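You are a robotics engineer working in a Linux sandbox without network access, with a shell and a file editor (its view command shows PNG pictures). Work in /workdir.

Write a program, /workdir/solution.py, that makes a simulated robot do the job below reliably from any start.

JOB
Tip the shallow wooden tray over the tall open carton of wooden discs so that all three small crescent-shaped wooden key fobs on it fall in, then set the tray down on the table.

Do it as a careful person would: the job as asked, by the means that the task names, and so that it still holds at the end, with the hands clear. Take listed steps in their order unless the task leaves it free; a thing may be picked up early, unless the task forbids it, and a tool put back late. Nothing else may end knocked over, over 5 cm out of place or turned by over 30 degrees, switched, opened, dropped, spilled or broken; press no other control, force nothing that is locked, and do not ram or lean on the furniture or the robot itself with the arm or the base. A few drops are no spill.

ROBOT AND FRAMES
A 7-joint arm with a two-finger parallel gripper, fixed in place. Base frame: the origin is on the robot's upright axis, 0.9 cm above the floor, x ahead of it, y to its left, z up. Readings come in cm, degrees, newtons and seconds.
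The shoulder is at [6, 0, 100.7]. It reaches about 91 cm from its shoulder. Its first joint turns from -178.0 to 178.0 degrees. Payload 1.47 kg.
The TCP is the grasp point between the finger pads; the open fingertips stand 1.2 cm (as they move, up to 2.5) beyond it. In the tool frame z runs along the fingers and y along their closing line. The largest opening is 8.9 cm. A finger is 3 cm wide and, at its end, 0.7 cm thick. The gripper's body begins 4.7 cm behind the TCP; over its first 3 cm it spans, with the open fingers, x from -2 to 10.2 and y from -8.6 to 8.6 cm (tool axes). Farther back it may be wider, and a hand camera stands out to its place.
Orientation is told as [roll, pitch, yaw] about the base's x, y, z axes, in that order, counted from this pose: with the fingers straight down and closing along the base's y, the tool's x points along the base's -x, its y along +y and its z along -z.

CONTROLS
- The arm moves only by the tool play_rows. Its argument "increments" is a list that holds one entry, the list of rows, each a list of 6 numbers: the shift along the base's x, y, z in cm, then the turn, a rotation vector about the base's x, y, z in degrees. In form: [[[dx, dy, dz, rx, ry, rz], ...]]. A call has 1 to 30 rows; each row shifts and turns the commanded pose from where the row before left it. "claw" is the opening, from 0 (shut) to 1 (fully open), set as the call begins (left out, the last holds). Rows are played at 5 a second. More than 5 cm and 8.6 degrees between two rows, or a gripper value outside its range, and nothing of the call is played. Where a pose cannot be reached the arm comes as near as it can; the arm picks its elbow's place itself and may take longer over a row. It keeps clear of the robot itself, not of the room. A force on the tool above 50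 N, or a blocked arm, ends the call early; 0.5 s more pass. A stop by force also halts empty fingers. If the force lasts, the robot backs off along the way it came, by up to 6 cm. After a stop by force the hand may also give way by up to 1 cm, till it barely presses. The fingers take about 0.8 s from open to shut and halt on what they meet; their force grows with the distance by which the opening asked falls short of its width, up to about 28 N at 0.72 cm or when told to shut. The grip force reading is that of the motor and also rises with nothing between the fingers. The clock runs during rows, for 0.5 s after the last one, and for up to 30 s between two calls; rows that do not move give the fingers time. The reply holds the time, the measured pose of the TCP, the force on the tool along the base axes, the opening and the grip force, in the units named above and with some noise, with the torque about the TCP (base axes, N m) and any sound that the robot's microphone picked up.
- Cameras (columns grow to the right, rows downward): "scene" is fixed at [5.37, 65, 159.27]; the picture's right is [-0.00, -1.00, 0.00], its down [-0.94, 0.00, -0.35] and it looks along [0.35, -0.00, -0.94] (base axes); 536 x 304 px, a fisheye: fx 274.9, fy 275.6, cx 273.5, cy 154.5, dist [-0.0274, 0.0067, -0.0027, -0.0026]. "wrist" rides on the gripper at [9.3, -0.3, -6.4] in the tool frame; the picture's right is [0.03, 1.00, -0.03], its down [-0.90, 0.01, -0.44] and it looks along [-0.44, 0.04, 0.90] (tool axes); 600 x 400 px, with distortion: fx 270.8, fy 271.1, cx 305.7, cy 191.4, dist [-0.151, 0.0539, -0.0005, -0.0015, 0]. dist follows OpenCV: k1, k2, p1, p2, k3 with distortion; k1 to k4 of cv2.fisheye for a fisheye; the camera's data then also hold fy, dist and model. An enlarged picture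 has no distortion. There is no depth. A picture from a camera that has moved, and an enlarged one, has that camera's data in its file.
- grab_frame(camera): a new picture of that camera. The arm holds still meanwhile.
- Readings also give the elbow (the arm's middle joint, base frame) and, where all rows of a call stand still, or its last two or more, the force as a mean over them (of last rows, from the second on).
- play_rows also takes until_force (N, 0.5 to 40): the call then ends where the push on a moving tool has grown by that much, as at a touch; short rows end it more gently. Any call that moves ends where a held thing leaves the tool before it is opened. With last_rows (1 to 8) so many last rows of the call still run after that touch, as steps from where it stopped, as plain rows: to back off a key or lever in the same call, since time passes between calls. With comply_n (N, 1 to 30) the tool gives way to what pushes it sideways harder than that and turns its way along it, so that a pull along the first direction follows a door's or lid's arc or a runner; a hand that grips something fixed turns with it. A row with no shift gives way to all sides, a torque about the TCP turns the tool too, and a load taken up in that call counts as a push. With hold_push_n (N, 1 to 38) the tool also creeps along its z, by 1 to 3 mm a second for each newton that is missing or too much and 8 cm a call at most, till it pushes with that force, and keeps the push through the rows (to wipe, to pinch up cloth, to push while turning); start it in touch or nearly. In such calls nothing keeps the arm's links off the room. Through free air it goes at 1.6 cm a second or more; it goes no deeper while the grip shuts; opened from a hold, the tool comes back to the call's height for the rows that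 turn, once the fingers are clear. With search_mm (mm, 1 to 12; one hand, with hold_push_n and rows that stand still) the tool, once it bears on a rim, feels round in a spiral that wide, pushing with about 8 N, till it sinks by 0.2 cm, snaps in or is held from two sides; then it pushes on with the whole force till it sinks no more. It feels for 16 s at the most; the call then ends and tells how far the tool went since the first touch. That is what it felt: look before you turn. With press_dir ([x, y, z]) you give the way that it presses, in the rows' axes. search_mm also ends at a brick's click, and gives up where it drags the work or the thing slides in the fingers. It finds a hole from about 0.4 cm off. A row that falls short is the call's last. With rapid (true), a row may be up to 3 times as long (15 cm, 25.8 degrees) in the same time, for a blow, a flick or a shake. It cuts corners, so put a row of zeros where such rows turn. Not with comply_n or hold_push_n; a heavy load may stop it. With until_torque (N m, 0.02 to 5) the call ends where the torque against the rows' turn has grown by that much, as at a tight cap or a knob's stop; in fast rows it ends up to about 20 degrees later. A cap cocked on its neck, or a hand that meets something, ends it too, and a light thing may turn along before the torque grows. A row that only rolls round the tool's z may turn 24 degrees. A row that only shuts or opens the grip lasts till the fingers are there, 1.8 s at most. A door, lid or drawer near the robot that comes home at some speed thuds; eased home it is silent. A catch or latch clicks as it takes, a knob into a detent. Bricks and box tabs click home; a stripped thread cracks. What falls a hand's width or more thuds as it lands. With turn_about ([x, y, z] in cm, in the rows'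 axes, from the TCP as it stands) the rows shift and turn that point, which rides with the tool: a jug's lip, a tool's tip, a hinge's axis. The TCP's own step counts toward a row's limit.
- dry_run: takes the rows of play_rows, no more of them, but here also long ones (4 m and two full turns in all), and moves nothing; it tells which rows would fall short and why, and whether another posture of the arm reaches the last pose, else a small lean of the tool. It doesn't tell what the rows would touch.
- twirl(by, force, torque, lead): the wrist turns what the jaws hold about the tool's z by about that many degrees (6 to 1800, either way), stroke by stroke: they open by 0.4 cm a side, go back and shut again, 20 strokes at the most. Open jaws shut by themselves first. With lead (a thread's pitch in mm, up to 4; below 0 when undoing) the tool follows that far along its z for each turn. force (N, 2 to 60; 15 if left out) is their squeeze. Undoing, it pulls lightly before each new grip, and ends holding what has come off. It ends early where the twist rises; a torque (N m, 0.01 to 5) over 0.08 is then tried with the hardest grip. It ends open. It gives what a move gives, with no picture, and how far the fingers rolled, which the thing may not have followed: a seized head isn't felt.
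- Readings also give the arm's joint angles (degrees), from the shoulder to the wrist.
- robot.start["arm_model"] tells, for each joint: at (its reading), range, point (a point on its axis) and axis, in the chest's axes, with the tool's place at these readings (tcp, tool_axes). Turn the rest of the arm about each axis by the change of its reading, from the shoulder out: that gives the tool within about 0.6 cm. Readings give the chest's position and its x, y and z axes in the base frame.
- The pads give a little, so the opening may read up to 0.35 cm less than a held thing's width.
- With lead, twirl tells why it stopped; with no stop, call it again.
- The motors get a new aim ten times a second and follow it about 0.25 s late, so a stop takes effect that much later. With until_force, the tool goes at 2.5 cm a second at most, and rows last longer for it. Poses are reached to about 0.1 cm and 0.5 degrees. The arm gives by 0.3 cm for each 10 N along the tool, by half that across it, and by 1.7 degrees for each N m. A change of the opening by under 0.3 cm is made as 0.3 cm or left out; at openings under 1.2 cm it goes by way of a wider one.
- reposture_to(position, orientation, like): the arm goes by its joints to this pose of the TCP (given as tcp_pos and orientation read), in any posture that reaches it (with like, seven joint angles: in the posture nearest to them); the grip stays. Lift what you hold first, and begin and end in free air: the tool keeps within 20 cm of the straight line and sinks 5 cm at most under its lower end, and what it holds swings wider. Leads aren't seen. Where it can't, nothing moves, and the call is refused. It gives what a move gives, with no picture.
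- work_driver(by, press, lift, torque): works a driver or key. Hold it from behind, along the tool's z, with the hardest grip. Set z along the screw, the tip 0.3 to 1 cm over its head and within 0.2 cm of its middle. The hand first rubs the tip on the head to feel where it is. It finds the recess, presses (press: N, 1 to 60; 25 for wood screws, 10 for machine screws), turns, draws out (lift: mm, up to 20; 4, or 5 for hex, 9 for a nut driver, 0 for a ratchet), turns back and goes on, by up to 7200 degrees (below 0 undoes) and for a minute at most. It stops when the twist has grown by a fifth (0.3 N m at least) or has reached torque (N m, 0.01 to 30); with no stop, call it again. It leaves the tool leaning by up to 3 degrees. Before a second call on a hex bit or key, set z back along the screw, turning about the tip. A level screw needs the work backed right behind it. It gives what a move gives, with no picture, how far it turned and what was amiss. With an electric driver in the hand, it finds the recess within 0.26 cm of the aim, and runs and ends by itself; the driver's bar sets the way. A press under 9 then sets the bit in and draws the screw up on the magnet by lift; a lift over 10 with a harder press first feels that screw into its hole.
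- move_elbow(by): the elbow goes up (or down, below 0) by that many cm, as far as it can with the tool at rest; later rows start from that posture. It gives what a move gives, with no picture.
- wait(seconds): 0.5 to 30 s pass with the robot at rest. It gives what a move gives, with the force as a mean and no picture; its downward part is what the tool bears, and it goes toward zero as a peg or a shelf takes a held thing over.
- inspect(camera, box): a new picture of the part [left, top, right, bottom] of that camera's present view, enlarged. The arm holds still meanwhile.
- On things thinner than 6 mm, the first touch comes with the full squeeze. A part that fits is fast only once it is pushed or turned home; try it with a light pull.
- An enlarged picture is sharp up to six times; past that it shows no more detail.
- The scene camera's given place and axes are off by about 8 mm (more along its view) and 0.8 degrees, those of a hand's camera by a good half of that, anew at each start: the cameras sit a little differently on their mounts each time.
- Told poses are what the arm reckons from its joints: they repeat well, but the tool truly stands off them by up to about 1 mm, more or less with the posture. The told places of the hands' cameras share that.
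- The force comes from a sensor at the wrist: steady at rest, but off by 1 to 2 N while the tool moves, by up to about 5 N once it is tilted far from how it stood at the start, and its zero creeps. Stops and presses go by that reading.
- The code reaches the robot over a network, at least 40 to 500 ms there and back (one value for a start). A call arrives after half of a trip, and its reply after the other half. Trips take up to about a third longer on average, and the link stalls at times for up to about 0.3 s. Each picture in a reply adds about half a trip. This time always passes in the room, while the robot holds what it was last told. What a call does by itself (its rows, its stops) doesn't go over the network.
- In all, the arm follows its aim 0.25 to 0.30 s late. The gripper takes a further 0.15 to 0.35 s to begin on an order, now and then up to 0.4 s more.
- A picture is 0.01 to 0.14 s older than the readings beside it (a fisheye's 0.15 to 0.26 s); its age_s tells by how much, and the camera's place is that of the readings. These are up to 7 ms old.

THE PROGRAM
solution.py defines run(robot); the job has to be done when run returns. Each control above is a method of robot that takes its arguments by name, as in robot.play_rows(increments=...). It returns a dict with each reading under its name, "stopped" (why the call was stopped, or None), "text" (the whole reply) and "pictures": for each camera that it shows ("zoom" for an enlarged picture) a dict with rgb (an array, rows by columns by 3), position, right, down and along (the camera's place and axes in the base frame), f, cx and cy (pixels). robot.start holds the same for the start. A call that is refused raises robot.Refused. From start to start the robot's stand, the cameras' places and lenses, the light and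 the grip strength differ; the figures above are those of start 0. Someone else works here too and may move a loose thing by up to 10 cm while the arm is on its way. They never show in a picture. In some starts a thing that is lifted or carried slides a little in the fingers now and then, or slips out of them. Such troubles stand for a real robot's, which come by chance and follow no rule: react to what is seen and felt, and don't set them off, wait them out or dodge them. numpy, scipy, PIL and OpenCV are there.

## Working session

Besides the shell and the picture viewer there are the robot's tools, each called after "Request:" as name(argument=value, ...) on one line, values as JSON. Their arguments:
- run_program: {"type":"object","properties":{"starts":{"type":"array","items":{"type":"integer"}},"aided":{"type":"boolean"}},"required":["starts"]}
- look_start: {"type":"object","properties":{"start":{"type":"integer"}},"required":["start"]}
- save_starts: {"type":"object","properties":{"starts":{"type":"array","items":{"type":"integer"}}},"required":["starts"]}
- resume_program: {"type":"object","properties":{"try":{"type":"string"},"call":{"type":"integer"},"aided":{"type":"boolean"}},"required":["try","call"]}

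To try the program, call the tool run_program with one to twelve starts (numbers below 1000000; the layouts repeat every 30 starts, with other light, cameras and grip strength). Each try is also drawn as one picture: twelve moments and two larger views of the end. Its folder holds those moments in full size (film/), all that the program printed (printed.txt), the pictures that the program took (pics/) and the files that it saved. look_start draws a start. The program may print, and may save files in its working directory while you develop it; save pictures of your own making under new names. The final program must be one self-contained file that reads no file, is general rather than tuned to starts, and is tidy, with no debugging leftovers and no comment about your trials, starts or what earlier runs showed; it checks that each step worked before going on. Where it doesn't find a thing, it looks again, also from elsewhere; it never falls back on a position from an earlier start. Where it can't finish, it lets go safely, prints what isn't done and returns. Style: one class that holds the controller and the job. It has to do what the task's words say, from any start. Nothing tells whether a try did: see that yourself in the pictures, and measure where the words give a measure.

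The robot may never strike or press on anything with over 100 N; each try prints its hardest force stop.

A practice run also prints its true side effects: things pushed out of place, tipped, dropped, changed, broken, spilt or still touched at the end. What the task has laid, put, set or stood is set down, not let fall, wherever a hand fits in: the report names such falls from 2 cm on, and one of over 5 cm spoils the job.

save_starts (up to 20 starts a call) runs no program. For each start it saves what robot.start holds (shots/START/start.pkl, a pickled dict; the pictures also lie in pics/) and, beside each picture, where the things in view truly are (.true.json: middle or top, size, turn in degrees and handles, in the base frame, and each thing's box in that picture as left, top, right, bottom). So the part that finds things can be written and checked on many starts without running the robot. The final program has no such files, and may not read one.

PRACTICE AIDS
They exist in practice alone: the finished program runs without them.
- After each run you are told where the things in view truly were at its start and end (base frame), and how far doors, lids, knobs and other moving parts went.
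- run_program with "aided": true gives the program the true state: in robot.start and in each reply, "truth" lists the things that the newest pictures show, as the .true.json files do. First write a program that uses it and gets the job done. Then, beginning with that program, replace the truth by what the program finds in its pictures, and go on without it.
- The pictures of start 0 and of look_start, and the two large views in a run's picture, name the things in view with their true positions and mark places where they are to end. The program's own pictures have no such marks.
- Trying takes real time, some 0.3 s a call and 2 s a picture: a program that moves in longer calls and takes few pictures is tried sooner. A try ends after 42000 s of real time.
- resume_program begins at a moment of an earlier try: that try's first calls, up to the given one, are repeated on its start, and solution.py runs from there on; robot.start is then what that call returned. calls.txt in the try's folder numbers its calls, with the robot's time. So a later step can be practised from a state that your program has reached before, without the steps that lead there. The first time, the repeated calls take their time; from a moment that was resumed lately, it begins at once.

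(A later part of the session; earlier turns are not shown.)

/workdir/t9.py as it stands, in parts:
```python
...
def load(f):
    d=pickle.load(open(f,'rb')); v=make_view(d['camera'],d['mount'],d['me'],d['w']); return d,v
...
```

Request:
run_program(starts=[210,211,212,213,214,215,216,217,218,219])

```text
start 210: the program ran to its end; ended at 101 s after 67 calls; force stops 0; side effects: none; picture: runs/039_start210/film.png
truly, at the start (base frame, cm): wooden drying tray middle [24.0, 50.3, 77.7], turned -43.0 degrees; open carton middle [56.0, 42.8, 83.3], turned -43.0 degrees; wooden key fob middle [24.0, 50.3, 77.5], turned 47.0 degrees; wooden key fob middle [26.9, 47.5, 77.5], turned 47.0 degrees
truly, at the end (base frame, cm): wooden drying tray middle [23.9, 50.3, 77.7], turned -43.0 degrees; open carton middle [56.0, 42.8, 83.3], turned -43.0 degrees; wooden key fob middle [55.5, 38.2, 84.3], turned 11.0 degrees; wooden key fob middle [54.2, 36.1, 83.6], turned 33.0 degrees; wooden key fob middle [57.6, 39.6, 84.4], turned 1.0 degrees; white tape strip middle [53.7, 39.4, 84.7], turned 25.0 degrees; narrow-taped wooden blank middle [54.4, 39.2, 84.3], turned -41.0 degrees; wooden blank middle [56.1, 44.3, 84.2], turned 165.0 degrees; white tape strip middle [59.4, 43.7, 84.7], turned -39.0 degrees; wooden blank middle [55.9, 40.1, 83.8], turned 29.0 degrees; wooden blank middle [55.7, 39.0, 83.7], turned -3.0 degrees; wooden blank middle [57.0, 42.3, 83.9], turned 31.0 degrees; wide-taped wooden blank middle [59.7, 43.8, 84.5], turned -44.0 degrees; wooden blank middle [56.9, 40.9, 83.6], turned 92.0 degrees; wooden blank middle [55.8, 42.0, 82.6], turned 14.0 degrees; wooden blank middle [51.6, 41.9, 82.0], turned 53.0 degrees
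Done: the fobs are tipped into the carton and the tray is on the table.

start 211: the program ran to its end; ended at 88 s after 58 calls; force stops 0; side effects: none; picture: runs/039_start211/film.png
truly, at the start (base frame, cm): wooden drying tray middle [18.5, 47.7, 78.0], turned -43.0 degrees; open carton middle [49.9, 43.4, 83.6], turned -39.0 degrees; wooden key fob middle [18.6, 47.6, 77.8], turned 47.0 degrees; wooden key fob middle [15.7, 50.4, 77.8], turned 47.0 degrees; wooden key fob middle [21.5, 44.9, 77.8], turned 47.0 degrees
truly, at the end (base frame, cm): wooden drying tray middle [18.5, 47.6, 78.0], turned -43.0 degrees; open carton middle [49.9, 43.4, 83.6], turned -39.0 degrees; wooden key fob middle [51.5, 39.5, 85.2], turned 26.0 degrees; wooden key fob middle [50.1, 37.7, 84.1], turned 51.0 degrees; wooden key fob middle [51.1, 41.5, 85.3], turned 75.0 degrees; white tape strip middle [47.8, 39.9, 85.0], turned 27.0 degrees; narrow-taped wooden blank middle [48.6, 39.7, 84.6], turned -39.0 degrees; wooden blank middle [50.0, 40.6, 84.1], turned 32.0 degrees; wooden blank middle [49.9, 44.8, 84.5], turned 169.0 degrees; wooden blank middle [50.9, 42.9, 84.2], turned 35.0 degrees; white tape strip middle [53.4, 44.4, 85.0], turned -37.0 degrees; wooden blank middle [50.9, 41.5, 83.9], turned 96.0 degrees; wide-taped wooden blank middle [53.7, 44.5, 84.7], turned -42.0 degrees; wooden blank middle [49.7, 42.5, 82.9], turned 17.0 degrees; wooden blank middle [45.5, 42.1, 82.3], turned 57.0 degrees; wooden blank middle [44.8, 41.2, 81.4], turned 145.0 degrees
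Done: the fobs are tipped into the carton and the tray is on the table.

start 212: the program ran to its end; ended at 80 s after 53 calls; force stops 0; side effects: none; picture: runs/039_start212/film.png
truly, at the start (base frame, cm): wooden drying tray middle [35.3, 46.3, 78.5], turned -43.0 degrees; open carton middle [62.5, 37.5, 84.1], turned -49.0 degrees; wooden key fob middle [35.3, 46.2, 78.3], turned 47.0 degrees; wooden key fob middle [32.4, 49.0, 78.3], turned 47.0 degrees; wooden key fob middle [38.2, 43.5, 78.3], turned 47.0 degrees
truly, at the end (base frame, cm): wooden drying tray middle [35.4, 46.3, 78.5], turned -44.0 degrees; open carton middle [62.5, 37.5, 84.1], turned -49.0 degrees; wooden key fob middle [59.7, 32.7, 85.1], turned -28.0 degrees; wooden key fob middle [61.3, 30.7, 84.6], turned 41.0 degrees; wooden key fob middle [64.0, 33.8, 85.0], turned 34.0 degrees; white tape strip middle [59.8, 34.5, 85.4], turned 16.0 degrees; narrow-taped wooden blank middle [60.6, 34.1, 85.0], turned -49.0 degrees; wooden blank middle [62.8, 38.9, 85.0], turned 159.0 degrees; white tape strip middle [65.9, 37.9, 85.5], turned -46.0 degrees; wooden blank middle [62.1, 34.8, 84.5], turned 21.0 degrees; wooden blank middle [63.5, 36.8, 84.7], turned 25.0 degrees; wooden blank middle [61.8, 33.7, 84.4], turned -11.0 degrees; wide-taped wooden blank middle [66.2, 38.0, 85.3], turned -50.0 degrees; wooden blank middle [63.2, 35.5, 84.4], turned 86.0 degrees; wooden blank middle [62.2, 36.7, 83.4], turned 7.0 degrees; wooden blank middle [58.0, 37.0, 82.8], turned 47.0 degrees
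Done: the fobs are tipped into the carton and the tray is on the table.

start 213: the program ran to its end; ended at 121 s after 72 calls; force stops 0; side effects: none; picture: runs/039_start213/film.png
truly, at the start (base frame, cm): wooden drying tray middle [19.8, 56.1, 78.9], turned -36.0 degrees; open carton middle [50.9, 49.7, 84.5], turned -42.0 degrees; wooden key fob middle [19.8, 56.0, 78.7], turned 54.0 degrees; wooden key fob middle [16.6, 58.4, 78.7], turned 54.0 degrees; wooden key fob middle [23.1, 53.7, 78.7], turned 54.0 degrees
truly, at the end (base frame, cm): wooden drying tray middle [19.5, 56.2, 78.9], turned -36.0 degrees; open carton middle [50.9, 49.7, 84.5], turned -42.0 degrees; wooden key fob middle [51.0, 45.9, 85.7], turned 15.0 degrees; wooden key fob middle [50.5, 43.8, 84.9], turned 48.0 degrees; wooden key fob middle [51.7, 48.5, 86.3], turned 65.0 degrees; white tape strip middle [48.6, 46.3, 85.8], turned 24.0 degrees; narrow-taped wooden blank middle [49.3, 46.1, 85.4], turned -41.0 degrees; wooden blank middle [50.9, 51.1, 85.3], turned 166.0 degrees; wooden blank middle [50.8, 46.9, 84.9], turned 28.0 degrees; wooden blank middle [50.6, 45.9, 84.8], turned -4.0 degrees; wooden blank middle [51.9, 49.1, 85.0], turned 32.0 degrees; white tape strip middle [54.7, 50.3, 85.8], turned -38.0 degrees; wooden blank middle [51.8, 47.8, 84.8], turned 93.0 degrees; wide-taped wooden blank middle [54.9, 50.4, 85.5], turned -42.0 degrees; wooden blank middle [52.0, 50.7, 84.5], turned 73.0 degrees; wooden blank middle [50.6, 48.8, 83.8], turned 15.0 degrees
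Trouble: the tray left the fingers.
Done: the fobs are tipped into the carton and the tray is on the table.

start 214: the program ran to its end; ended at 92 s after 53 calls; force stops 0; side effects: none; picture: runs/039_start214/film.png
truly, at the start (base frame, cm): wooden drying tray middle [17.8, 56.3, 78.6], turned -60.0 degrees; open carton middle [50.2, 50.9, 84.3], turned -38.0 degrees; wooden key fob middle [17.9, 56.2, 78.4], turned 30.0 degrees; wooden key fob middle [15.9, 59.7, 78.4], turned 30.0 degrees; wooden key fob middle [19.9, 52.7, 78.4], turned 30.0 degrees
truly, at the end (base frame, cm): wooden drying tray middle [17.8, 56.3, 78.6], turned -60.0 degrees; open carton middle [50.2, 50.9, 84.3], turned -38.0 degrees; wooden key fob middle [50.3, 46.8, 85.4], turned -6.0 degrees; wooden key fob middle [49.7, 44.2, 84.6], turned 57.0 degrees; wooden key fob middle [52.0, 48.3, 85.5], turned -15.0 degrees; white tape strip middle [48.2, 47.5, 85.6], turned 28.0 degrees; narrow-taped wooden blank middle [49.0, 47.3, 85.2], turned -38.0 degrees; wooden blank middle [50.3, 48.2, 84.7], turned 33.0 degrees; wooden blank middle [50.2, 52.3, 85.1], turned 170.0 degrees; wooden blank middle [50.2, 47.1, 84.6], turned 0.0 degrees; white tape strip middle [53.5, 52.0, 85.6], turned -36.0 degrees; wooden blank middle [51.2, 50.4, 84.8], turned 36.0 degrees; wooden blank middle [51.3, 49.1, 84.6], turned 97.0 degrees; wide-taped wooden blank middle [53.8, 52.2, 85.4], turned -40.0 degrees; wooden blank middle [50.1, 50.0, 83.5], turned 19.0 degrees; wooden blank middle [45.8, 49.6, 83.0], turned 58.0 degrees
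Done: the fobs are tipped into the carton and the tray is on the table.

start 215: the program ran to its end; ended at 90 s after 58 calls; force stops 0; side effects: none; picture: runs/039_start215/film.png
truly, at the start (base frame, cm): wooden drying tray middle [22.2, 53.4, 77.8], turned -36.0 degrees; open carton middle [49.1, 47.7, 83.4], turned -42.0 degrees; wooden key fob middle [22.3, 53.3, 77.6], turned 54.0 degrees; wooden key fob middle [19.1, 55.7, 77.6], turned 54.0 degrees; wooden key fob middle [25.5, 51.0, 77.6], turned 54.0 degrees
truly, at the end (base frame, cm): wooden drying tray middle [22.3, 53.6, 77.8], turned -36.0 degrees; open carton middle [49.1, 47.7, 83.4], turned -42.0 degrees; wooden key fob middle [48.3, 43.0, 84.3], turned -3.0 degrees; wooden key fob middle [46.1, 40.6, 83.1], turned -11.0 degrees; wooden key fob middle [49.4, 45.9, 85.2], turned 48.0 degrees; white tape strip middle [46.8, 44.1, 84.5], turned 23.0 degrees; narrow-taped wooden blank middle [47.6, 43.8, 84.1], turned -42.0 degrees; wooden blank middle [49.0, 44.9, 83.8], turned 29.0 degrees; wooden blank middle [48.8, 43.9, 83.7], turned -3.0 degrees; wooden blank middle [49.2, 49.2, 84.2], turned 165.0 degrees; white tape strip middle [52.7, 48.6, 84.7], turned -39.0 degrees; wooden blank middle [50.1, 47.2, 83.9], turned 31.0 degrees; wooden blank middle [50.0, 45.8, 83.7], turned 93.0 degrees; wide-taped wooden blank middle [53.0, 48.7, 84.5], turned -43.0 degrees; wooden blank middle [48.9, 46.9, 82.7], turned 14.0 degrees; wooden blank middle [44.7, 46.7, 82.1], turned 54.0 degrees
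Done: the fobs are tipped into the carton and the tray is on the table.

start 216: the program ran to its end; ended at 106 s after 63 calls; force stops 0; side effects: none; picture: runs/039_start216/film.png
truly, at the start (base frame, cm): wooden drying tray middle [27.8, 48.2, 78.3], turned -38.0 degrees; open carton middle [56.2, 40.3, 84.0], turned -48.0 degrees; wooden key fob middle [27.9, 48.2, 78.1], turned 52.0 degrees; wooden key fob middle [24.7, 50.7, 78.1], turned 52.0 degrees; wooden key fob middle [31.0, 45.7, 78.1], turned 52.0 degrees
truly, at the end (base frame, cm): wooden drying tray middle [27.5, 48.5, 78.3], turned -39.0 degrees; open carton middle [56.2, 40.3, 84.0], turned -48.0 degrees; wooden key fob middle [55.8, 36.4, 85.2], turned -5.0 degrees; wooden key fob middle [55.2, 33.5, 84.4], turned 42.0 degrees; wooden key fob middle [57.3, 37.5, 85.8], turned 60.0 degrees; white tape strip middle [53.7, 37.3, 85.4], turned 18.0 degrees; narrow-taped wooden blank middle [54.4, 37.0, 85.0], turned -48.0 degrees; white tape strip middle [59.6, 40.8, 85.3], turned -45.0 degrees; wooden blank middle [56.5, 41.7, 84.8], turned 160.0 degrees; wooden blank middle [55.9, 37.6, 84.4], turned 23.0 degrees; wooden blank middle [55.7, 36.5, 84.3], turned -9.0 degrees; wooden blank middle [57.2, 39.7, 84.5], turned 27.0 degrees; wide-taped wooden blank middle [59.9, 40.9, 85.1], turned -49.0 degrees; wooden blank middle [57.0, 38.3, 84.3], turned 87.0 degrees; wooden blank middle [55.9, 39.4, 83.2], turned 9.0 degrees; wooden blank middle [51.7, 39.7, 82.7], turned 49.0 degrees
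Done: the fobs are tipped into the carton and the tray is on the table.

start 217: the program ran to its end; ended at 97 s after 52 calls; force stops 0; side effects: none; picture: runs/039_start217/film.png
truly, at the start (base frame, cm): wooden drying tray middle [12.9, 51.9, 78.8], turned -22.0 degrees; open carton middle [44.7, 47.0, 84.4], turned -37.0 degrees; wooden key fob middle [13.0, 51.9, 78.6], turned 68.0 degrees; wooden key fob middle [9.3, 53.4, 78.6], turned 68.0 degrees; wooden key fob middle [16.7, 50.4, 78.6], turned 68.0 degrees
truly, at the end (base frame, cm): wooden drying tray middle [12.8, 51.9, 78.8], turned -22.0 degrees; open carton middle [44.7, 47.0, 84.4], turned -37.0 degrees; wooden key fob middle [45.0, 43.8, 85.9], turned 38.0 degrees; wooden key fob middle [45.7, 42.0, 85.1], turned 53.0 degrees; wooden key fob middle [44.8, 45.9, 86.5], turned 46.0 degrees; white tape strip middle [42.7, 43.5, 85.7], turned 28.0 degrees; narrow-taped wooden blank middle [43.5, 43.3, 85.3], turned -37.0 degrees; wooden blank middle [44.9, 44.2, 84.8], turned 33.0 degrees; wooden blank middle [44.7, 48.4, 85.2], turned 171.0 degrees; white tape strip middle [48.1, 48.0, 85.7], turned -31.0 degrees; wooden blank middle [45.8, 46.5, 84.9], turned 37.0 degrees; wooden blank middle [45.8, 45.1, 84.7], turned 98.0 degrees; wide-taped wooden blank middle [48.4, 48.1, 85.5], turned -35.0 degrees; wooden blank middle [45.7, 48.1, 84.4], turned 78.0 degrees; wooden blank middle [44.5, 46.1, 83.7], turned 20.0 degrees; wooden blank middle [40.3, 45.5, 83.1], turned 59.0 degrees
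Done: the fobs are tipped into the carton and the tray is on the table.

start 218: the program ran to its end; ended at 82 s after 57 calls; force stops 0; side effects: none; picture: runs/039_start218/film.png
truly, at the start (base frame, cm): wooden drying tray middle [19.8, 52.4, 78.5], turned -48.0 degrees; open carton middle [50.9, 46.2, 84.1], turned -42.0 degrees; wooden key fob middle [19.9, 52.3, 78.3], turned 42.0 degrees; wooden key fob middle [17.2, 55.3, 78.3], turned 42.0 degrees; wooden key fob middle [22.6, 49.4, 78.3], turned 42.0 degrees
truly, at the end (base frame, cm): wooden drying tray middle [19.9, 52.5, 78.5], turned -48.0 degrees; open carton middle [50.9, 46.2, 84.1], turned -42.0 degrees; wooden key fob middle [49.1, 38.5, 83.9], turned 49.0 degrees; wooden key fob middle [42.9, 41.1, 79.6], turned -40.0 degrees; wooden key fob middle [52.1, 42.0, 85.0], turned 28.0 degrees; white tape strip middle [48.7, 42.9, 85.5], turned 24.0 degrees; narrow-taped wooden blank middle [49.4, 42.7, 85.1], turned -42.0 degrees; wooden blank middle [51.0, 47.6, 85.0], turned 166.0 degrees; wooden blank middle [50.9, 43.4, 84.6], turned 29.0 degrees; white tape strip middle [54.4, 46.9, 85.4], turned -37.0 degrees; wooden blank middle [50.7, 42.4, 84.5], turned -3.0 degrees; wooden blank middle [51.9, 45.7, 84.7], turned 33.0 degrees; wooden blank middle [51.8, 44.3, 84.4], turned 93.0 degrees; wide-taped wooden blank middle [54.7, 47.1, 85.2], turned -41.0 degrees; wooden blank middle [50.7, 45.3, 83.4], turned 15.0 degrees; wooden blank middle [46.4, 45.1, 82.8], turned 55.0 degrees
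Done: the fobs are tipped into the carton and the tray is on the table.

start 219: the program ran to its end; ended at 144 s after 118 calls; force stops 0; side effects: none; picture: runs/039_start219/film.png
truly, at the start (base frame, cm): wooden drying tray middle [21.2, 54.4, 78.4], turned -47.0 degrees; open carton middle [50.8, 49.9, 84.0], turned -36.0 degrees; wooden key fob middle [21.2, 54.3, 78.2], turned 43.0 degrees; wooden key fob middle [18.5, 57.2, 78.2], turned 43.0 degrees; wooden key fob middle [24.0, 51.4, 78.2], turned 43.0 degrees
truly, at the end (base frame, cm): wooden drying tray middle [21.2, 54.6, 78.4], turned -47.0 degrees; open carton middle [50.8, 49.9, 84.0], turned -36.0 degrees; wooden key fob middle [51.1, 45.9, 85.2], turned -10.0 degrees; wooden key fob middle [48.2, 42.2, 83.8], turned -21.0 degrees; wooden key fob middle [52.8, 46.3, 85.6], turned 58.0 degrees; white tape strip middle [48.9, 46.4, 85.4], turned 30.0 degrees; narrow-taped wooden blank middle [49.7, 46.3, 85.0], turned -36.0 degrees; wooden blank middle [50.8, 51.3, 84.9], turned 172.0 degrees; wooden blank middle [51.1, 47.1, 84.5], turned 34.0 degrees; white tape strip middle [54.2, 50.9, 85.3], turned -33.0 degrees; wooden blank middle [51.0, 46.1, 84.4], turned 2.0 degrees; wooden blank middle [51.9, 49.4, 84.5], turned 38.0 degrees; wooden blank middle [52.0, 48.0, 84.3], turned 98.0 degrees; wide-taped wooden blank middle [54.5, 51.1, 85.1], turned -37.0 degrees; wooden blank middle [50.7, 49.0, 83.3], turned 20.0 degrees; wooden blank middle [46.5, 48.4, 82.7], turned 60.0 degrees
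Trouble: the tray left the fingers.
Trouble: the tray left the fingers.
Trouble: the tray isn't where it was.
Done: the fobs are tipped into the carton and the tray is on the table.
```

```bash
cd /workdir && cat > ver.py <<'E'
import numpy as np,sys
# start: carton x y z yaw | fobs
for line in open(sys.argv[1]):
    v=list(map(float,line.replace(',',' ').split())); s=int(v[0]); c=np.array(v[1:4]); a=np.radians(v[4]); F=np.array(v[5:]).reshape(-1,3)-c
    R=np.array([[np.cos(a),-np.sin(a),0],[np.sin(a),np.cos(a),0],[0,0,1]]); L=F@R-[0,0,6.7]
    print(s,len(L),'inside' if np.all((abs(L[:,0])<5.1)&(abs(L[:,1])<10.3)&(L[:,2]<-1)) else 'OUT',np.round(L,1).tolist())
E
cat > r039.txt <<'E'
210 56.0, 42.8, 83.3 -43 55.5, 38.2, 84.3 54.2, 36.1, 83.6 57.6, 39.6, 84.4
211 49.9, 43.4, 83.6 -39 51.5, 39.5, 85.2 50.1, 37.7, 84.1 51.1, 41.5, 85.3
212 62.5, 37.5, 84.1 -49 59.7, 32.7, 85.1 61.3, 30.7, 84.6 64.0, 33.8, 85.0
213 50.9, 49.7, 84.5 -42 51.0, 45.9, 85.7 50.5, 43.8, 84.9 51.7, 48.5, 86.3
214 50.2, 50.9, 84.3 -38 50.3, 46.8, 85.4 49.7, 44.2, 84.6 52.0, 48.3, 85.5
215 49.1, 47.7, 83.4 -42 48.3, 43.0, 84.3 46.1, 40.6, 83.1 49.4, 45.9, 85.2
216 56.2, 40.3, 84.0 -48 55.8, 36.4, 85.2 55.2, 33.5, 84.4 57.3, 37.5, 85.8
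217 44.7, 47.0, 84.4 -37 45.0, 43.8, 85.9 45.7, 42.0, 85.1 44.8, 45.9, 86.5
218 50.9, 46.2, 84.1 -42 49.1, 38.5, 83.9 42.9, 41.1, 79.6 52.1, 42.0, 85.0
219 50.8, 49.9, 84.0 -36 51.1, 45.9, 85.2 48.2, 42.2, 83.8 52.8, 46.3, 85.6
E
python3 ver.py r039.txt; grep -n "left the tool" runs/039_*/calls.txt | cut -c1-260; head -5 runs/039_start219/calls.txt | cut -c1-300; ls runs/039_start219 runs/039_start219/pics | head -60 | tr '\n' ' '
```

```text
210 3 inside [[2.8, -3.7, -5.7], [3.3, -6.1, -6.4], [3.4, -1.2, -5.6]]
211 3 inside [[3.7, -2.0, -5.1], [3.7, -4.3, -6.2], [2.1, -0.7, -5.0]]
212 3 inside [[1.8, -5.3, -5.7], [4.3, -5.4, -6.2], [3.8, -1.3, -5.8]]
213 3 inside [[2.6, -2.8, -5.5], [3.7, -4.7, -6.3], [1.4, -0.4, -4.9]]
214 3 inside [[2.6, -3.2, -5.6], [3.7, -5.6, -6.4], [3.0, -0.9, -5.5]]
215 3 inside [[2.6, -4.0, -5.8], [2.5, -7.3, -7.0], [1.4, -1.1, -4.9]]
216 3 inside [[2.6, -2.9, -5.5], [4.4, -5.3, -6.3], [2.8, -1.1, -4.9]]
217 3 inside [[2.2, -2.4, -5.2], [3.8, -3.4, -6.0], [0.7, -0.8, -4.6]]
218 3 inside [[3.8, -6.9, -6.9], [-2.5, -9.1, -11.2], [3.7, -2.3, -5.8]]
219 3 inside [[2.6, -3.1, -5.5], [2.4, -7.8, -6.9], [3.7, -1.7, -5.1]]
1 0.1 s dry_run
2 4.9 s play_rows
3 4.9 s grab_frame
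4 5.0 s dry_run
5 6.6 s play_rows
runs/039_start219: calls.txt film film.png pics printed.txt solution.py  runs/039_start219/pics: 000_scene.json 000_scene.png 000_wrist.json 000_wrist.png 003_wrist.json 003_wrist.png 008_wrist.json 008_wrist.png 011_wrist.json 011_wrist.png 015_wrist.json 015_wrist.png 018_wrist.json 018_wrist.png 022_wrist.json 022_wrist.png 027_wrist.json 027_wrist.png 030_wrist.json 030_wrist.png 036_wrist.json 036_wrist.png 042_wrist.json 042_wrist.png 045_wrist.json 045_wrist.png 051_wrist.json 051_wrist.png 053_wrist.json 053_wrist.png 059_wrist.json 059_wrist.png 063_wrist.json 063_wrist.png 065_wrist.json 065_wrist.png 068_wrist.json 068_wrist.png 071_wrist.json 071_wrist.png 080_wrist.json 080_wrist.png 086_wrist.json 086_wrist.png 089_wrist.json 089_wrist.png 095_wrist.json 095_wrist.png 097_wrist.json 097_wrist.png 102_wrist.json 
```

View /workdir/runs/039_start219/film.png

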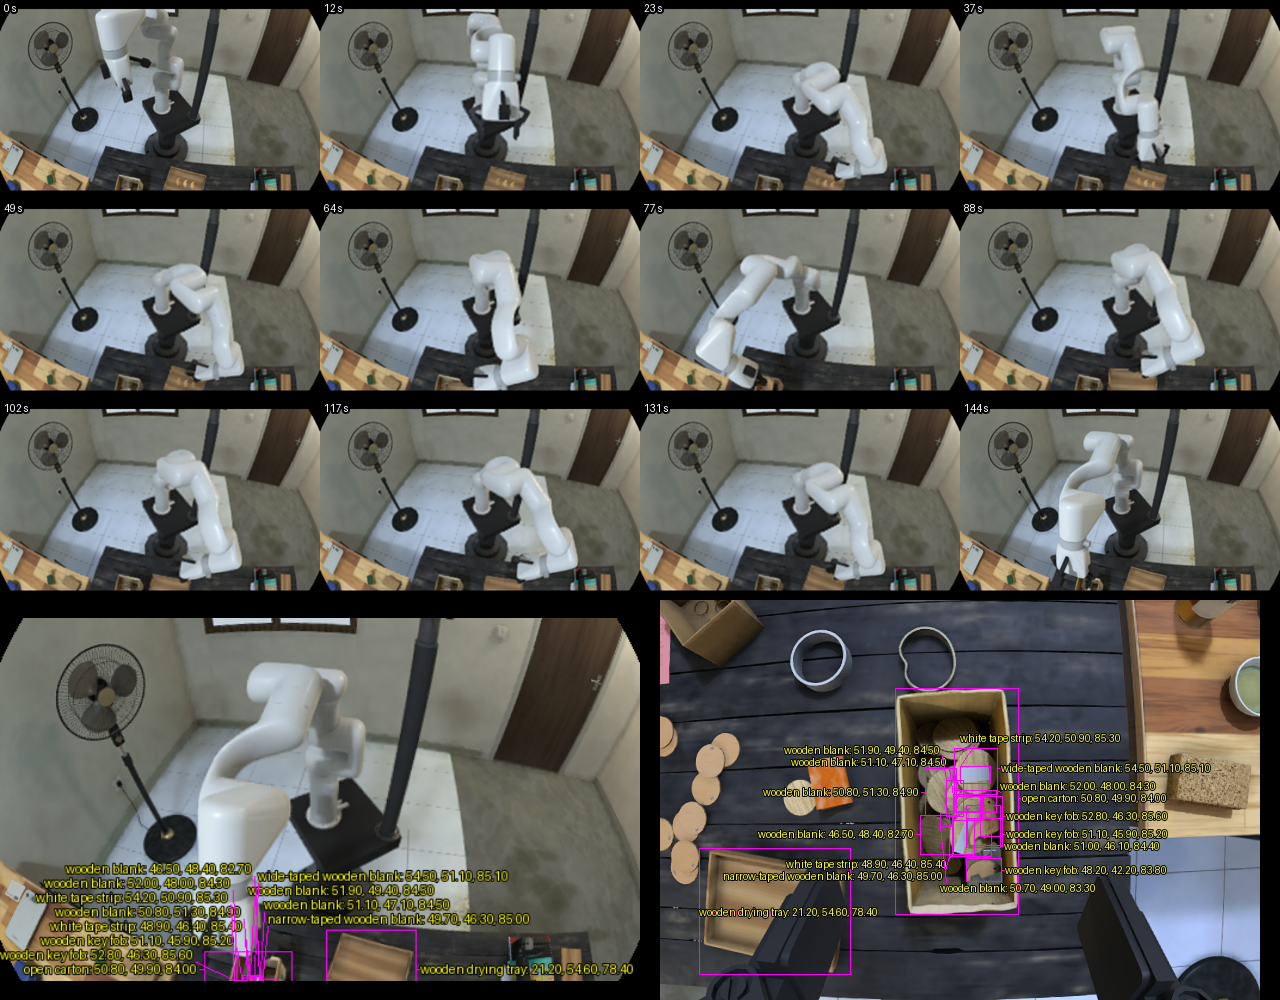

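```bash
cd /workdir && sed -n '20,30p;58,92p' runs/039_start219/calls.txt | tr '\n' ';' | cut -c1-2500; echo; python3 - <<'E'
import json,glob,numpy as np,cv2
ims=[]
for n in (22,63,65,68,71,80,86,89):
    c=json.load(open(f'runs/039_start219/pics/{n:03d}_wrist.json')); print(n,np.round(c['position'],1))
    im=cv2.resize(cv2.imread(f'runs/039_start219/pics/{n:03d}_wrist.png'),(330,220),interpolation=cv2.INTER_AREA); cv2.putText(im,str(n),(3,214),0,.6,(0,255,255),1); ims.append(im)
cv2.imwrite('m.png',np.vstack([np.hstack(ims[:4]),np.hstack(ims[4:])]))
E
```

```text
20 17.7 s dry_run;21 17.8 s dry_run;22 17.8 s dry_run;23 21.2 s play_rows;24 21.2 s grab_frame;25 22.8 s play_rows;26 22.8 s grab_frame;27 23.9 s play_rows;28 27.0 s play_rows;29 27.8 s play_rows;30 29.6 s play_rows;58 64.1 s grab_frame;59 71.4 s play_rows;60 71.4 s grab_frame;61 73.6 s play_rows;62 76.6 s play_rows;63 81.6 s play_rows;64 83.5 s play_rows;65 87.9 s play_rows;66 87.9 s grab_frame;67 90.8 s play_rows;68 92.2 s play_rows;69 92.3 s dry_run;70 96.1 s play_rows;71 96.1 s grab_frame;72 96.3 s dry_run;73 98.1 s play_rows;74 98.2 s grab_frame;75 98.4 s dry_run;76 98.4 s dry_run;77 98.5 s dry_run;78 101.7 s play_rows;79 101.7 s grab_frame;80 103.2 s play_rows;81 103.2 s grab_frame;82 104.7 s play_rows;83 104.7 s dry_run;84 108.5 s play_rows;85 108.6 s grab_frame;86 108.8 s dry_run;87 110.0 s play_rows;88 110.0 s grab_frame;89 110.2 s dry_run;90 112.5 s play_rows;91 113.8 s reposture_to;92 113.8 s grab_frame;

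22 [ 50.4  50.  120. ]
63 [28.2 48.3 94.4]
65 [ 28.2  48.4 108.5]
68 [ 39.3  49.8 108.6]
71 [ 54.   39.5 106.9]
80 [ 27.3  49.1 110.2]
86 [ 31.2  53.8 108.4]
89 [ 51.   50.  119.4]
```

View /workdir/m.png

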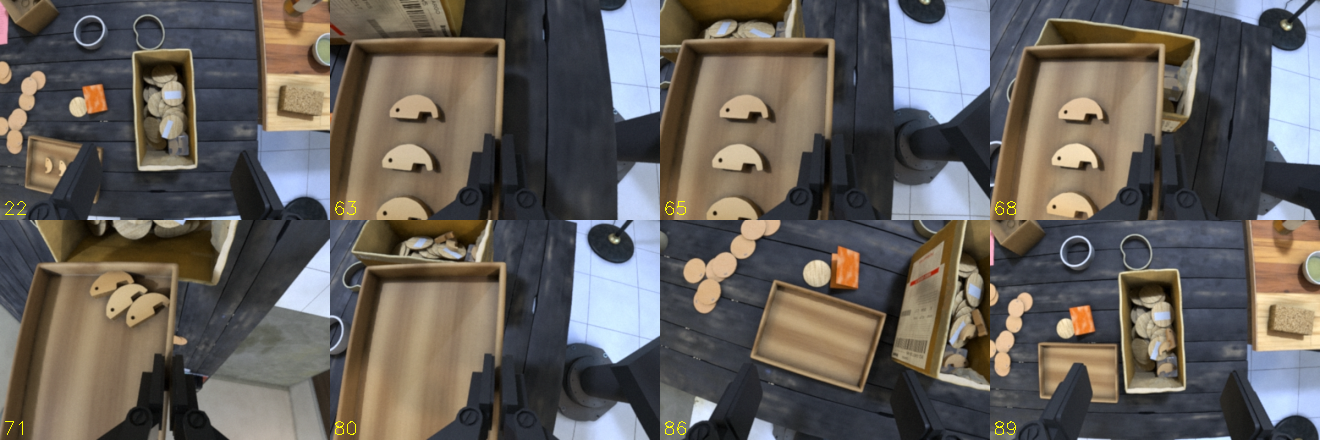

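Request:
run_program(starts=[220,221,222,223,224,225,226,227,228,229])

```text
start 220: the program ran to its end; ended at 89 s after 57 calls; force stops 0; side effects: none; picture: runs/040_start220/film.png
truly, at the start (base frame, cm): wooden drying tray middle [22.1, 54.2, 78.2], turned -35.0 degrees; open carton middle [51.2, 50.7, 83.8], turned -40.0 degrees; wooden key fob middle [22.2, 54.1, 78.0], turned 55.0 degrees; wooden key fob middle [18.9, 56.4, 78.0], turned 55.0 degrees; wooden key fob middle [25.5, 51.9, 78.0], turned 55.0 degrees
truly, at the end (base frame, cm): wooden drying tray middle [21.9, 54.2, 78.2], turned -35.0 degrees; open carton middle [51.2, 50.7, 83.8], turned -40.0 degrees; wooden key fob middle [53.9, 48.0, 85.6], turned 54.0 degrees; wooden key fob middle [50.9, 44.6, 84.2], turned 50.0 degrees; wooden key fob middle [52.4, 49.4, 85.6], turned 66.0 degrees; white tape strip middle [49.1, 47.0, 85.1], turned 26.0 degrees; narrow-taped wooden blank middle [49.9, 46.7, 84.7], turned -40.0 degrees; wooden blank middle [51.2, 47.9, 84.2], turned 31.0 degrees; wooden blank middle [51.2, 52.1, 84.6], turned 168.0 degrees; white tape strip middle [54.5, 51.6, 85.1], turned -37.0 degrees; wooden blank middle [51.1, 46.8, 84.1], turned -1.0 degrees; wooden blank middle [52.2, 50.2, 84.3], turned 35.0 degrees; wooden blank middle [52.2, 48.8, 84.1], turned 95.0 degrees; wide-taped wooden blank middle [54.8, 51.8, 84.9], turned -42.0 degrees; wooden blank middle [51.0, 49.8, 83.1], turned 16.0 degrees; wooden blank middle [46.8, 49.5, 82.5], turned 56.0 degrees
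Done: the fobs are tipped into the carton and the tray is on the table.

start 221: the program ran to its end; ended at 113 s after 59 calls; force stops 0; side effects: none; picture: runs/040_start221/film.png
truly, at the start (base frame, cm): wooden drying tray middle [20.1, 51.4, 77.7], turned -64.0 degrees; open carton middle [50.6, 42.9, 83.3], turned -44.0 degrees; wooden key fob middle [20.2, 51.3, 77.5], turned 26.0 degrees; wooden key fob middle [18.4, 54.9, 77.5], turned 26.0 degrees; wooden key fob middle [21.9, 47.7, 77.5], turned 26.0 degrees
truly, at the end (base frame, cm): wooden drying tray middle [20.1, 51.3, 77.7], turned -64.0 degrees; open carton middle [50.6, 42.9, 83.3], turned -44.0 degrees; wooden key fob middle [54.3, 41.2, 84.2], turned -136.0 degrees; wooden key fob middle [47.6, 35.1, 83.1], turned 26.0 degrees; wooden key fob middle [44.4, 41.4, 81.3], turned 7.0 degrees; white tape strip middle [48.2, 38.7, 84.3], turned 21.0 degrees; narrow-taped wooden blank middle [48.9, 38.4, 83.9], turned -44.0 degrees; wooden blank middle [50.4, 40.1, 83.8], turned 27.0 degrees; white tape strip middle [54.0, 43.6, 84.7], turned -42.0 degrees; wooden blank middle [50.2, 39.0, 83.7], turned -4.0 degrees; wooden blank middle [50.8, 44.3, 84.1], turned 164.0 degrees; wooden blank middle [51.6, 42.3, 83.8], turned 31.0 degrees; wide-taped wooden blank middle [54.3, 43.8, 84.5], turned -46.0 degrees; wooden blank middle [51.5, 40.9, 83.6], turned 91.0 degrees; wooden blank middle [50.4, 42.0, 82.6], turned 13.0 degrees; wooden blank middle [46.1, 42.0, 82.0], turned 52.0 degrees
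Done: the fobs are tipped into the carton and the tray is on the table.

start 222: the program ran to its end; ended at 81 s after 58 calls; force stops 0; side effects: none; picture: runs/040_start222/film.png
truly, at the start (base frame, cm): wooden drying tray middle [24.9, 50.2, 78.6], turned -34.0 degrees; open carton middle [53.2, 43.0, 84.2], turned -46.0 degrees; wooden key fob middle [25.0, 50.2, 78.4], turned 56.0 degrees; wooden key fob middle [21.6, 52.4, 78.4], turned 56.0 degrees; wooden key fob middle [28.3, 48.0, 78.4], turned 56.0 degrees; white tape strip middle [50.7, 40.0, 85.6], turned 19.0 degrees
truly, at the end (base frame, cm): wooden drying tray middle [24.9, 50.4, 78.6], turned -33.0 degrees; open carton middle [53.2, 43.0, 84.2], turned -46.0 degrees; wooden key fob middle [53.1, 38.7, 85.2], turned 22.0 degrees; wooden key fob middle [51.4, 36.1, 84.4], turned 44.0 degrees; wooden key fob middle [53.8, 40.2, 86.2], turned 36.0 degrees; white tape strip middle [50.7, 39.9, 85.5], turned 19.0 degrees; narrow-taped wooden blank middle [51.4, 39.6, 85.1], turned -47.0 degrees; white tape strip middle [56.5, 43.6, 85.6], turned -43.0 degrees; wooden blank middle [53.4, 44.4, 85.0], turned 162.0 degrees; wooden blank middle [52.9, 40.3, 84.6], turned 24.0 degrees; wooden blank middle [52.7, 39.2, 84.5], turned -8.0 degrees; wooden blank middle [54.1, 42.4, 84.7], turned 28.0 degrees; wide-taped wooden blank middle [56.8, 43.7, 85.4], turned -48.0 degrees; wooden blank middle [53.9, 41.0, 84.5], turned 89.0 degrees; wooden blank middle [52.9, 42.1, 83.5], turned 10.0 degrees; wooden blank middle [48.7, 42.3, 82.9], turned 50.0 degrees
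Done: the fobs are tipped into the carton and the tray is on the table.

start 223: the program ran to its end; ended at 101 s after 64 calls; force stops 0; side effects: none; picture: runs/040_start223/film.png
truly, at the start (base frame, cm): wooden drying tray middle [18.3, 49.6, 77.8], turned -33.0 degrees; open carton middle [48.1, 42.3, 83.4], turned -41.0 degrees; wooden key fob middle [18.4, 49.6, 77.6], turned 57.0 degrees; wooden key fob middle [15.1, 51.7, 77.6], turned 57.0 degrees; wooden key fob middle [21.8, 47.4, 77.6], turned 57.0 degrees
truly, at the end (base frame, cm): wooden drying tray middle [18.3, 49.6, 77.8], turned -33.0 degrees; open carton middle [48.1, 42.3, 83.4], turned -41.0 degrees; wooden key fob middle [47.4, 37.3, 84.2], turned 15.0 degrees; wooden key fob middle [46.3, 35.0, 83.6], turned 43.0 degrees; wooden key fob middle [50.1, 39.3, 84.6], turned 75.0 degrees; white tape strip middle [45.7, 38.8, 84.6], turned 26.0 degrees; narrow-taped wooden blank middle [46.5, 38.6, 84.3], turned -38.0 degrees; white tape strip middle [51.4, 43.2, 84.8], turned -38.0 degrees; wooden blank middle [48.2, 43.8, 84.2], turned 166.0 degrees; wooden blank middle [48.0, 39.5, 83.8], turned 31.0 degrees; wooden blank middle [49.1, 41.8, 83.9], turned 33.0 degrees; wooden blank middle [47.8, 38.4, 83.7], turned -1.0 degrees; wide-taped wooden blank middle [51.7, 43.4, 84.6], turned -42.0 degrees; wooden blank middle [49.0, 40.4, 83.7], turned 94.0 degrees; wooden blank middle [47.9, 41.5, 82.7], turned 15.0 degrees; wooden blank middle [43.6, 41.3, 82.1], turned 55.0 degrees
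Done: the fobs are tipped into the carton and the tray is on the table.

start 224: the program ran to its end; ended at 92 s after 60 calls; force stops 0; side effects: none; picture: runs/040_start224/film.png
truly, at the start (base frame, cm): wooden drying tray middle [29.0, 49.9, 78.6], turned -65.0 degrees; open carton middle [57.0, 41.4, 84.3], turned -46.0 degrees; wooden key fob middle [29.1, 49.8, 78.4], turned 25.0 degrees; wooden key fob middle [27.4, 53.4, 78.4], turned 25.0 degrees; wooden key fob middle [30.8, 46.2, 78.4], turned 25.0 degrees
truly, at the end (base frame, cm): wooden drying tray middle [28.6, 50.7, 78.6], turned -65.0 degrees; open carton middle [57.0, 41.4, 84.3], turned -46.0 degrees; wooden key fob middle [58.9, 38.1, 85.1], turned 44.0 degrees; wooden key fob middle [54.2, 33.5, 84.6], turned 36.0 degrees; wooden key fob middle [58.2, 39.8, 86.0], turned 34.0 degrees; white tape strip middle [54.5, 38.2, 85.6], turned 21.0 degrees; narrow-taped wooden blank middle [55.3, 37.9, 85.2], turned -44.0 degrees; white tape strip middle [60.3, 42.1, 85.6], turned -44.0 degrees; wooden blank middle [57.1, 42.8, 85.1], turned 162.0 degrees; wooden blank middle [56.7, 38.7, 84.7], turned 25.0 degrees; wooden blank middle [56.5, 37.7, 84.6], turned -7.0 degrees; wooden blank middle [57.9, 40.8, 84.8], turned 29.0 degrees; wide-taped wooden blank middle [60.6, 42.2, 85.4], turned -48.0 degrees; wooden blank middle [57.7, 39.4, 84.6], turned 89.0 degrees; wooden blank middle [56.7, 40.6, 83.5], turned 10.0 degrees; wooden blank middle [52.4, 40.7, 83.0], turned 50.0 degrees
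Done: the fobs are tipped into the carton and the tray is on the table.

start 225: the program ran to its end; ended at 85 s after 52 calls; force stops 0; side effects: none; picture: runs/040_start225/film.png
truly, at the start (base frame, cm): wooden drying tray middle [19.7, 53.0, 79.5], turned -24.0 degrees; open carton middle [47.9, 50.6, 85.1], turned -39.0 degrees; wooden key fob middle [19.8, 53.0, 79.3], turned 66.0 degrees; wooden key fob middle [16.1, 54.6, 79.3], turned 66.0 degrees; wooden key fob middle [23.4, 51.4, 79.3], turned 66.0 degrees
truly, at the end (base frame, cm): wooden drying tray middle [19.6, 53.0, 79.5], turned -24.0 degrees; open carton middle [47.9, 50.6, 85.1], turned -39.0 degrees; wooden key fob middle [50.6, 47.3, 86.5], turned -129.0 degrees; wooden key fob middle [45.9, 44.1, 85.5], turned -11.0 degrees; wooden key fob middle [41.9, 48.7, 83.3], turned 0.0 degrees; white tape strip middle [45.3, 45.9, 85.9], turned 27.0 degrees; narrow-taped wooden blank middle [46.1, 45.7, 85.6], turned -38.0 degrees; wooden blank middle [47.8, 47.7, 85.5], turned 34.0 degrees; wooden blank middle [47.9, 52.0, 85.9], turned 169.0 degrees; white tape strip middle [51.5, 51.5, 86.4], turned -35.0 degrees; wooden blank middle [47.7, 46.6, 85.4], turned 3.0 degrees; wooden blank middle [48.9, 50.1, 85.6], turned 35.0 degrees; wooden blank middle [48.9, 48.7, 85.4], turned 96.0 degrees; wide-taped wooden blank middle [51.8, 51.7, 86.2], turned -40.0 degrees; wooden blank middle [47.7, 49.7, 84.4], turned 18.0 degrees; wooden blank middle [43.5, 49.3, 83.8], turned 57.0 degrees
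Done: the fobs are tipped into the carton and the tray is on the table.

start 226: the program ran to its end; ended at 90 s after 58 calls; force stops 0; side effects: none; picture: runs/040_start226/film.png
truly, at the start (base frame, cm): wooden drying tray middle [24.0, 49.4, 78.5], turned -47.0 degrees; open carton middle [52.3, 44.9, 84.1], turned -41.0 degrees; wooden key fob middle [24.1, 49.3, 78.3], turned 43.0 degrees; wooden key fob middle [21.4, 52.3, 78.3], turned 43.0 degrees; wooden key fob middle [26.8, 46.4, 78.3], turned 43.0 degrees
truly, at the end (base frame, cm): wooden drying tray middle [24.0, 49.6, 78.5], turned -48.0 degrees; open carton middle [52.3, 44.9, 84.1], turned -41.0 degrees; wooden key fob middle [50.4, 36.5, 84.4], turned 49.0 degrees; wooden key fob middle [51.9, 39.6, 84.6], turned 76.0 degrees; wooden key fob middle [52.6, 44.4, 86.3], turned 65.0 degrees; white tape strip middle [49.8, 41.4, 85.1], turned 22.0 degrees; narrow-taped wooden blank middle [50.6, 41.1, 84.8], turned -39.0 degrees; wooden blank middle [52.3, 42.0, 84.6], turned 24.0 degrees; white tape strip middle [55.6, 45.9, 85.5], turned -39.0 degrees; wooden blank middle [52.4, 46.4, 84.9], turned 167.0 degrees; wooden blank middle [53.4, 44.4, 84.6], turned 33.0 degrees; wooden blank middle [52.0, 40.9, 84.4], turned -3.0 degrees; wide-taped wooden blank middle [56.0, 46.0, 85.2], turned -43.0 degrees; wooden blank middle [53.3, 43.0, 84.4], turned 93.0 degrees; wooden blank middle [52.1, 44.1, 83.4], turned 16.0 degrees; wooden blank middle [47.9, 43.8, 82.8], turned 55.0 degrees
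Done: the fobs are tipped into the carton and the tray is on the table.

start 227: the program ran to its end; ended at 120 s after 81 calls; force stops 0; side effects: none; picture: runs/040_start227/film.png
truly, at the start (base frame, cm): wooden drying tray middle [19.9, 46.6, 79.5], turned -55.0 degrees; open carton middle [52.3, 39.6, 85.1], turned -42.0 degrees; wooden key fob middle [19.9, 46.5, 79.3], turned 35.0 degrees; wooden key fob middle [17.6, 49.8, 79.3], turned 35.0 degrees; wooden key fob middle [22.2, 43.2, 79.3], turned 35.0 degrees
truly, at the end (base frame, cm): wooden drying tray middle [20.4, 47.0, 79.5], turned -55.0 degrees; open carton middle [52.3, 39.6, 85.1], turned -42.0 degrees; wooden key fob middle [50.5, 33.8, 86.3], turned 15.0 degrees; wooden key fob middle [50.8, 32.5, 85.3], turned 48.0 degrees; wooden key fob middle [54.1, 37.8, 86.4], turned 142.0 degrees; white tape strip middle [49.3, 34.9, 86.0], turned 24.0 degrees; narrow-taped wooden blank middle [50.1, 34.6, 85.6], turned -42.0 degrees; wooden blank middle [52.2, 36.9, 85.5], turned 28.0 degrees; wooden blank middle [52.0, 35.8, 85.5], turned -4.0 degrees; wooden blank middle [52.4, 41.0, 85.9], turned 166.0 degrees; wooden blank middle [53.3, 39.1, 85.6], turned 32.0 degrees; white tape strip middle [55.8, 40.5, 86.4], turned -39.0 degrees; wooden blank middle [53.2, 37.7, 85.4], turned 93.0 degrees; wide-taped wooden blank middle [56.1, 40.6, 86.2], turned -43.0 degrees; wooden blank middle [52.1, 38.7, 84.4], turned 14.0 degrees; wooden blank middle [47.8, 38.6, 83.8], turned 54.0 degrees
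Trouble: the tray left the fingers.
Done: the fobs are tipped into the carton and the tray is on the table.

start 228: the program ran to its end; ended at 141 s after 103 calls; force stops 0; side effects: none; picture: runs/040_start228/film.png
truly, at the start (base frame, cm): wooden drying tray middle [24.5, 48.3, 79.6], turned -46.0 degrees; open carton middle [51.9, 43.4, 85.2], turned -42.0 degrees; wooden key fob middle [24.6, 48.3, 79.4], turned 44.0 degrees; wooden key fob middle [21.8, 51.2, 79.4], turned 44.0 degrees; wooden key fob middle [27.3, 45.4, 79.4], turned 44.0 degrees; white tape strip middle [49.6, 40.3, 86.6], turned 24.0 degrees; narrow-taped wooden blank middle [50.4, 40.0, 86.2], turned -42.0 degrees; wooden blank middle [51.7, 39.6, 85.6], turned -4.0 degrees; wooden blank middle [51.8, 40.7, 85.7], turned 29.0 degrees; wooden blank middle [52.8, 41.5, 85.6], turned 94.0 degrees; shrink-wrapped fob pack middle [48.7, 35.9, 81.7], turned -42.0 degrees; wooden blank middle [47.4, 42.4, 83.9], turned 55.0 degrees; wooden blank middle [52.9, 42.9, 85.8], turned 33.0 degrees; wooden blank middle [52.0, 44.8, 86.0], turned 166.0 degrees; wooden blank middle [51.7, 42.5, 84.5], turned 15.0 degrees; wooden blank middle [51.4, 38.9, 82.7], turned 166.0 degrees
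truly, at the end (base frame, cm): wooden drying tray middle [24.6, 48.4, 79.6], turned -47.0 degrees; open carton middle [51.9, 43.4, 85.2], turned -42.0 degrees; wooden key fob middle [52.3, 39.8, 86.5], turned 12.0 degrees; wooden key fob middle [51.6, 37.6, 85.7], turned 48.0 degrees; wooden key fob middle [52.9, 41.0, 87.3], turned 14.0 degrees; white tape strip middle [49.6, 40.2, 86.6], turned 23.0 degrees; narrow-taped wooden blank middle [50.4, 39.9, 86.2], turned -42.0 degrees; wooden blank middle [52.0, 44.8, 86.0], turned 166.0 degrees; white tape strip middle [55.2, 44.3, 86.6], turned -38.0 degrees; wooden blank middle [51.8, 40.7, 85.6], turned 28.0 degrees; wooden blank middle [52.9, 42.9, 85.7], turned 32.0 degrees; wooden blank middle [52.8, 41.5, 85.5], turned 93.0 degrees; wide-taped wooden blank middle [55.5, 44.5, 86.4], turned -43.0 degrees; wooden blank middle [51.7, 42.5, 84.5], turned 15.0 degrees; wooden blank middle [47.4, 42.4, 83.9], turned 55.0 degrees; wooden blank middle [46.7, 41.5, 83.0], turned 142.0 degrees
Trouble: the tray left the fingers.
Trouble: the tray left the fingers.
Done: the fobs are tipped into the carton and the tray is on the table.

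start 229: the program ran to its end; ended at 114 s after 78 calls; force stops 0; side effects: none; picture: runs/040_start229/film.png
truly, at the start (base frame, cm): wooden drying tray middle [20.3, 48.7, 79.3], turned -43.0 degrees; open carton middle [51.4, 38.9, 84.9], turned -47.0 degrees; wooden key fob middle [20.4, 48.7, 79.1], turned 47.0 degrees; wooden key fob middle [17.4, 51.4, 79.1], turned 47.0 degrees; wooden key fob middle [23.3, 46.0, 79.1], turned 47.0 degrees
truly, at the end (base frame, cm): wooden drying tray middle [20.2, 48.8, 79.3], turned -43.0 degrees; open carton middle [51.4, 38.9, 84.9], turned -47.0 degrees; wooden key fob middle [51.8, 35.6, 86.3], turned 2.0 degrees; wooden key fob middle [50.9, 33.4, 85.4], turned 48.0 degrees; wooden key fob middle [51.5, 37.8, 86.9], turned 42.0 degrees; white tape strip middle [48.8, 35.8, 86.2], turned 19.0 degrees; narrow-taped wooden blank middle [49.6, 35.5, 85.8], turned -46.0 degrees; white tape strip middle [54.9, 39.5, 86.3], turned -44.0 degrees; wooden blank middle [51.6, 40.3, 85.7], turned 161.0 degrees; wooden blank middle [51.1, 36.2, 85.3], turned 23.0 degrees; wooden blank middle [50.8, 35.2, 85.2], turned -9.0 degrees; wooden blank middle [52.4, 38.3, 85.4], turned 27.0 degrees; wide-taped wooden blank middle [55.2, 39.6, 86.0], turned -48.0 degrees; wooden blank middle [52.2, 36.9, 85.2], turned 88.0 degrees; wooden blank middle [51.1, 38.1, 84.2], turned 9.0 degrees; wooden blank middle [46.9, 38.3, 83.6], turned 49.0 degrees
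Trouble: the tray left the fingers.
Done: the fobs are tipped into the carton and the tray is on the table.
```

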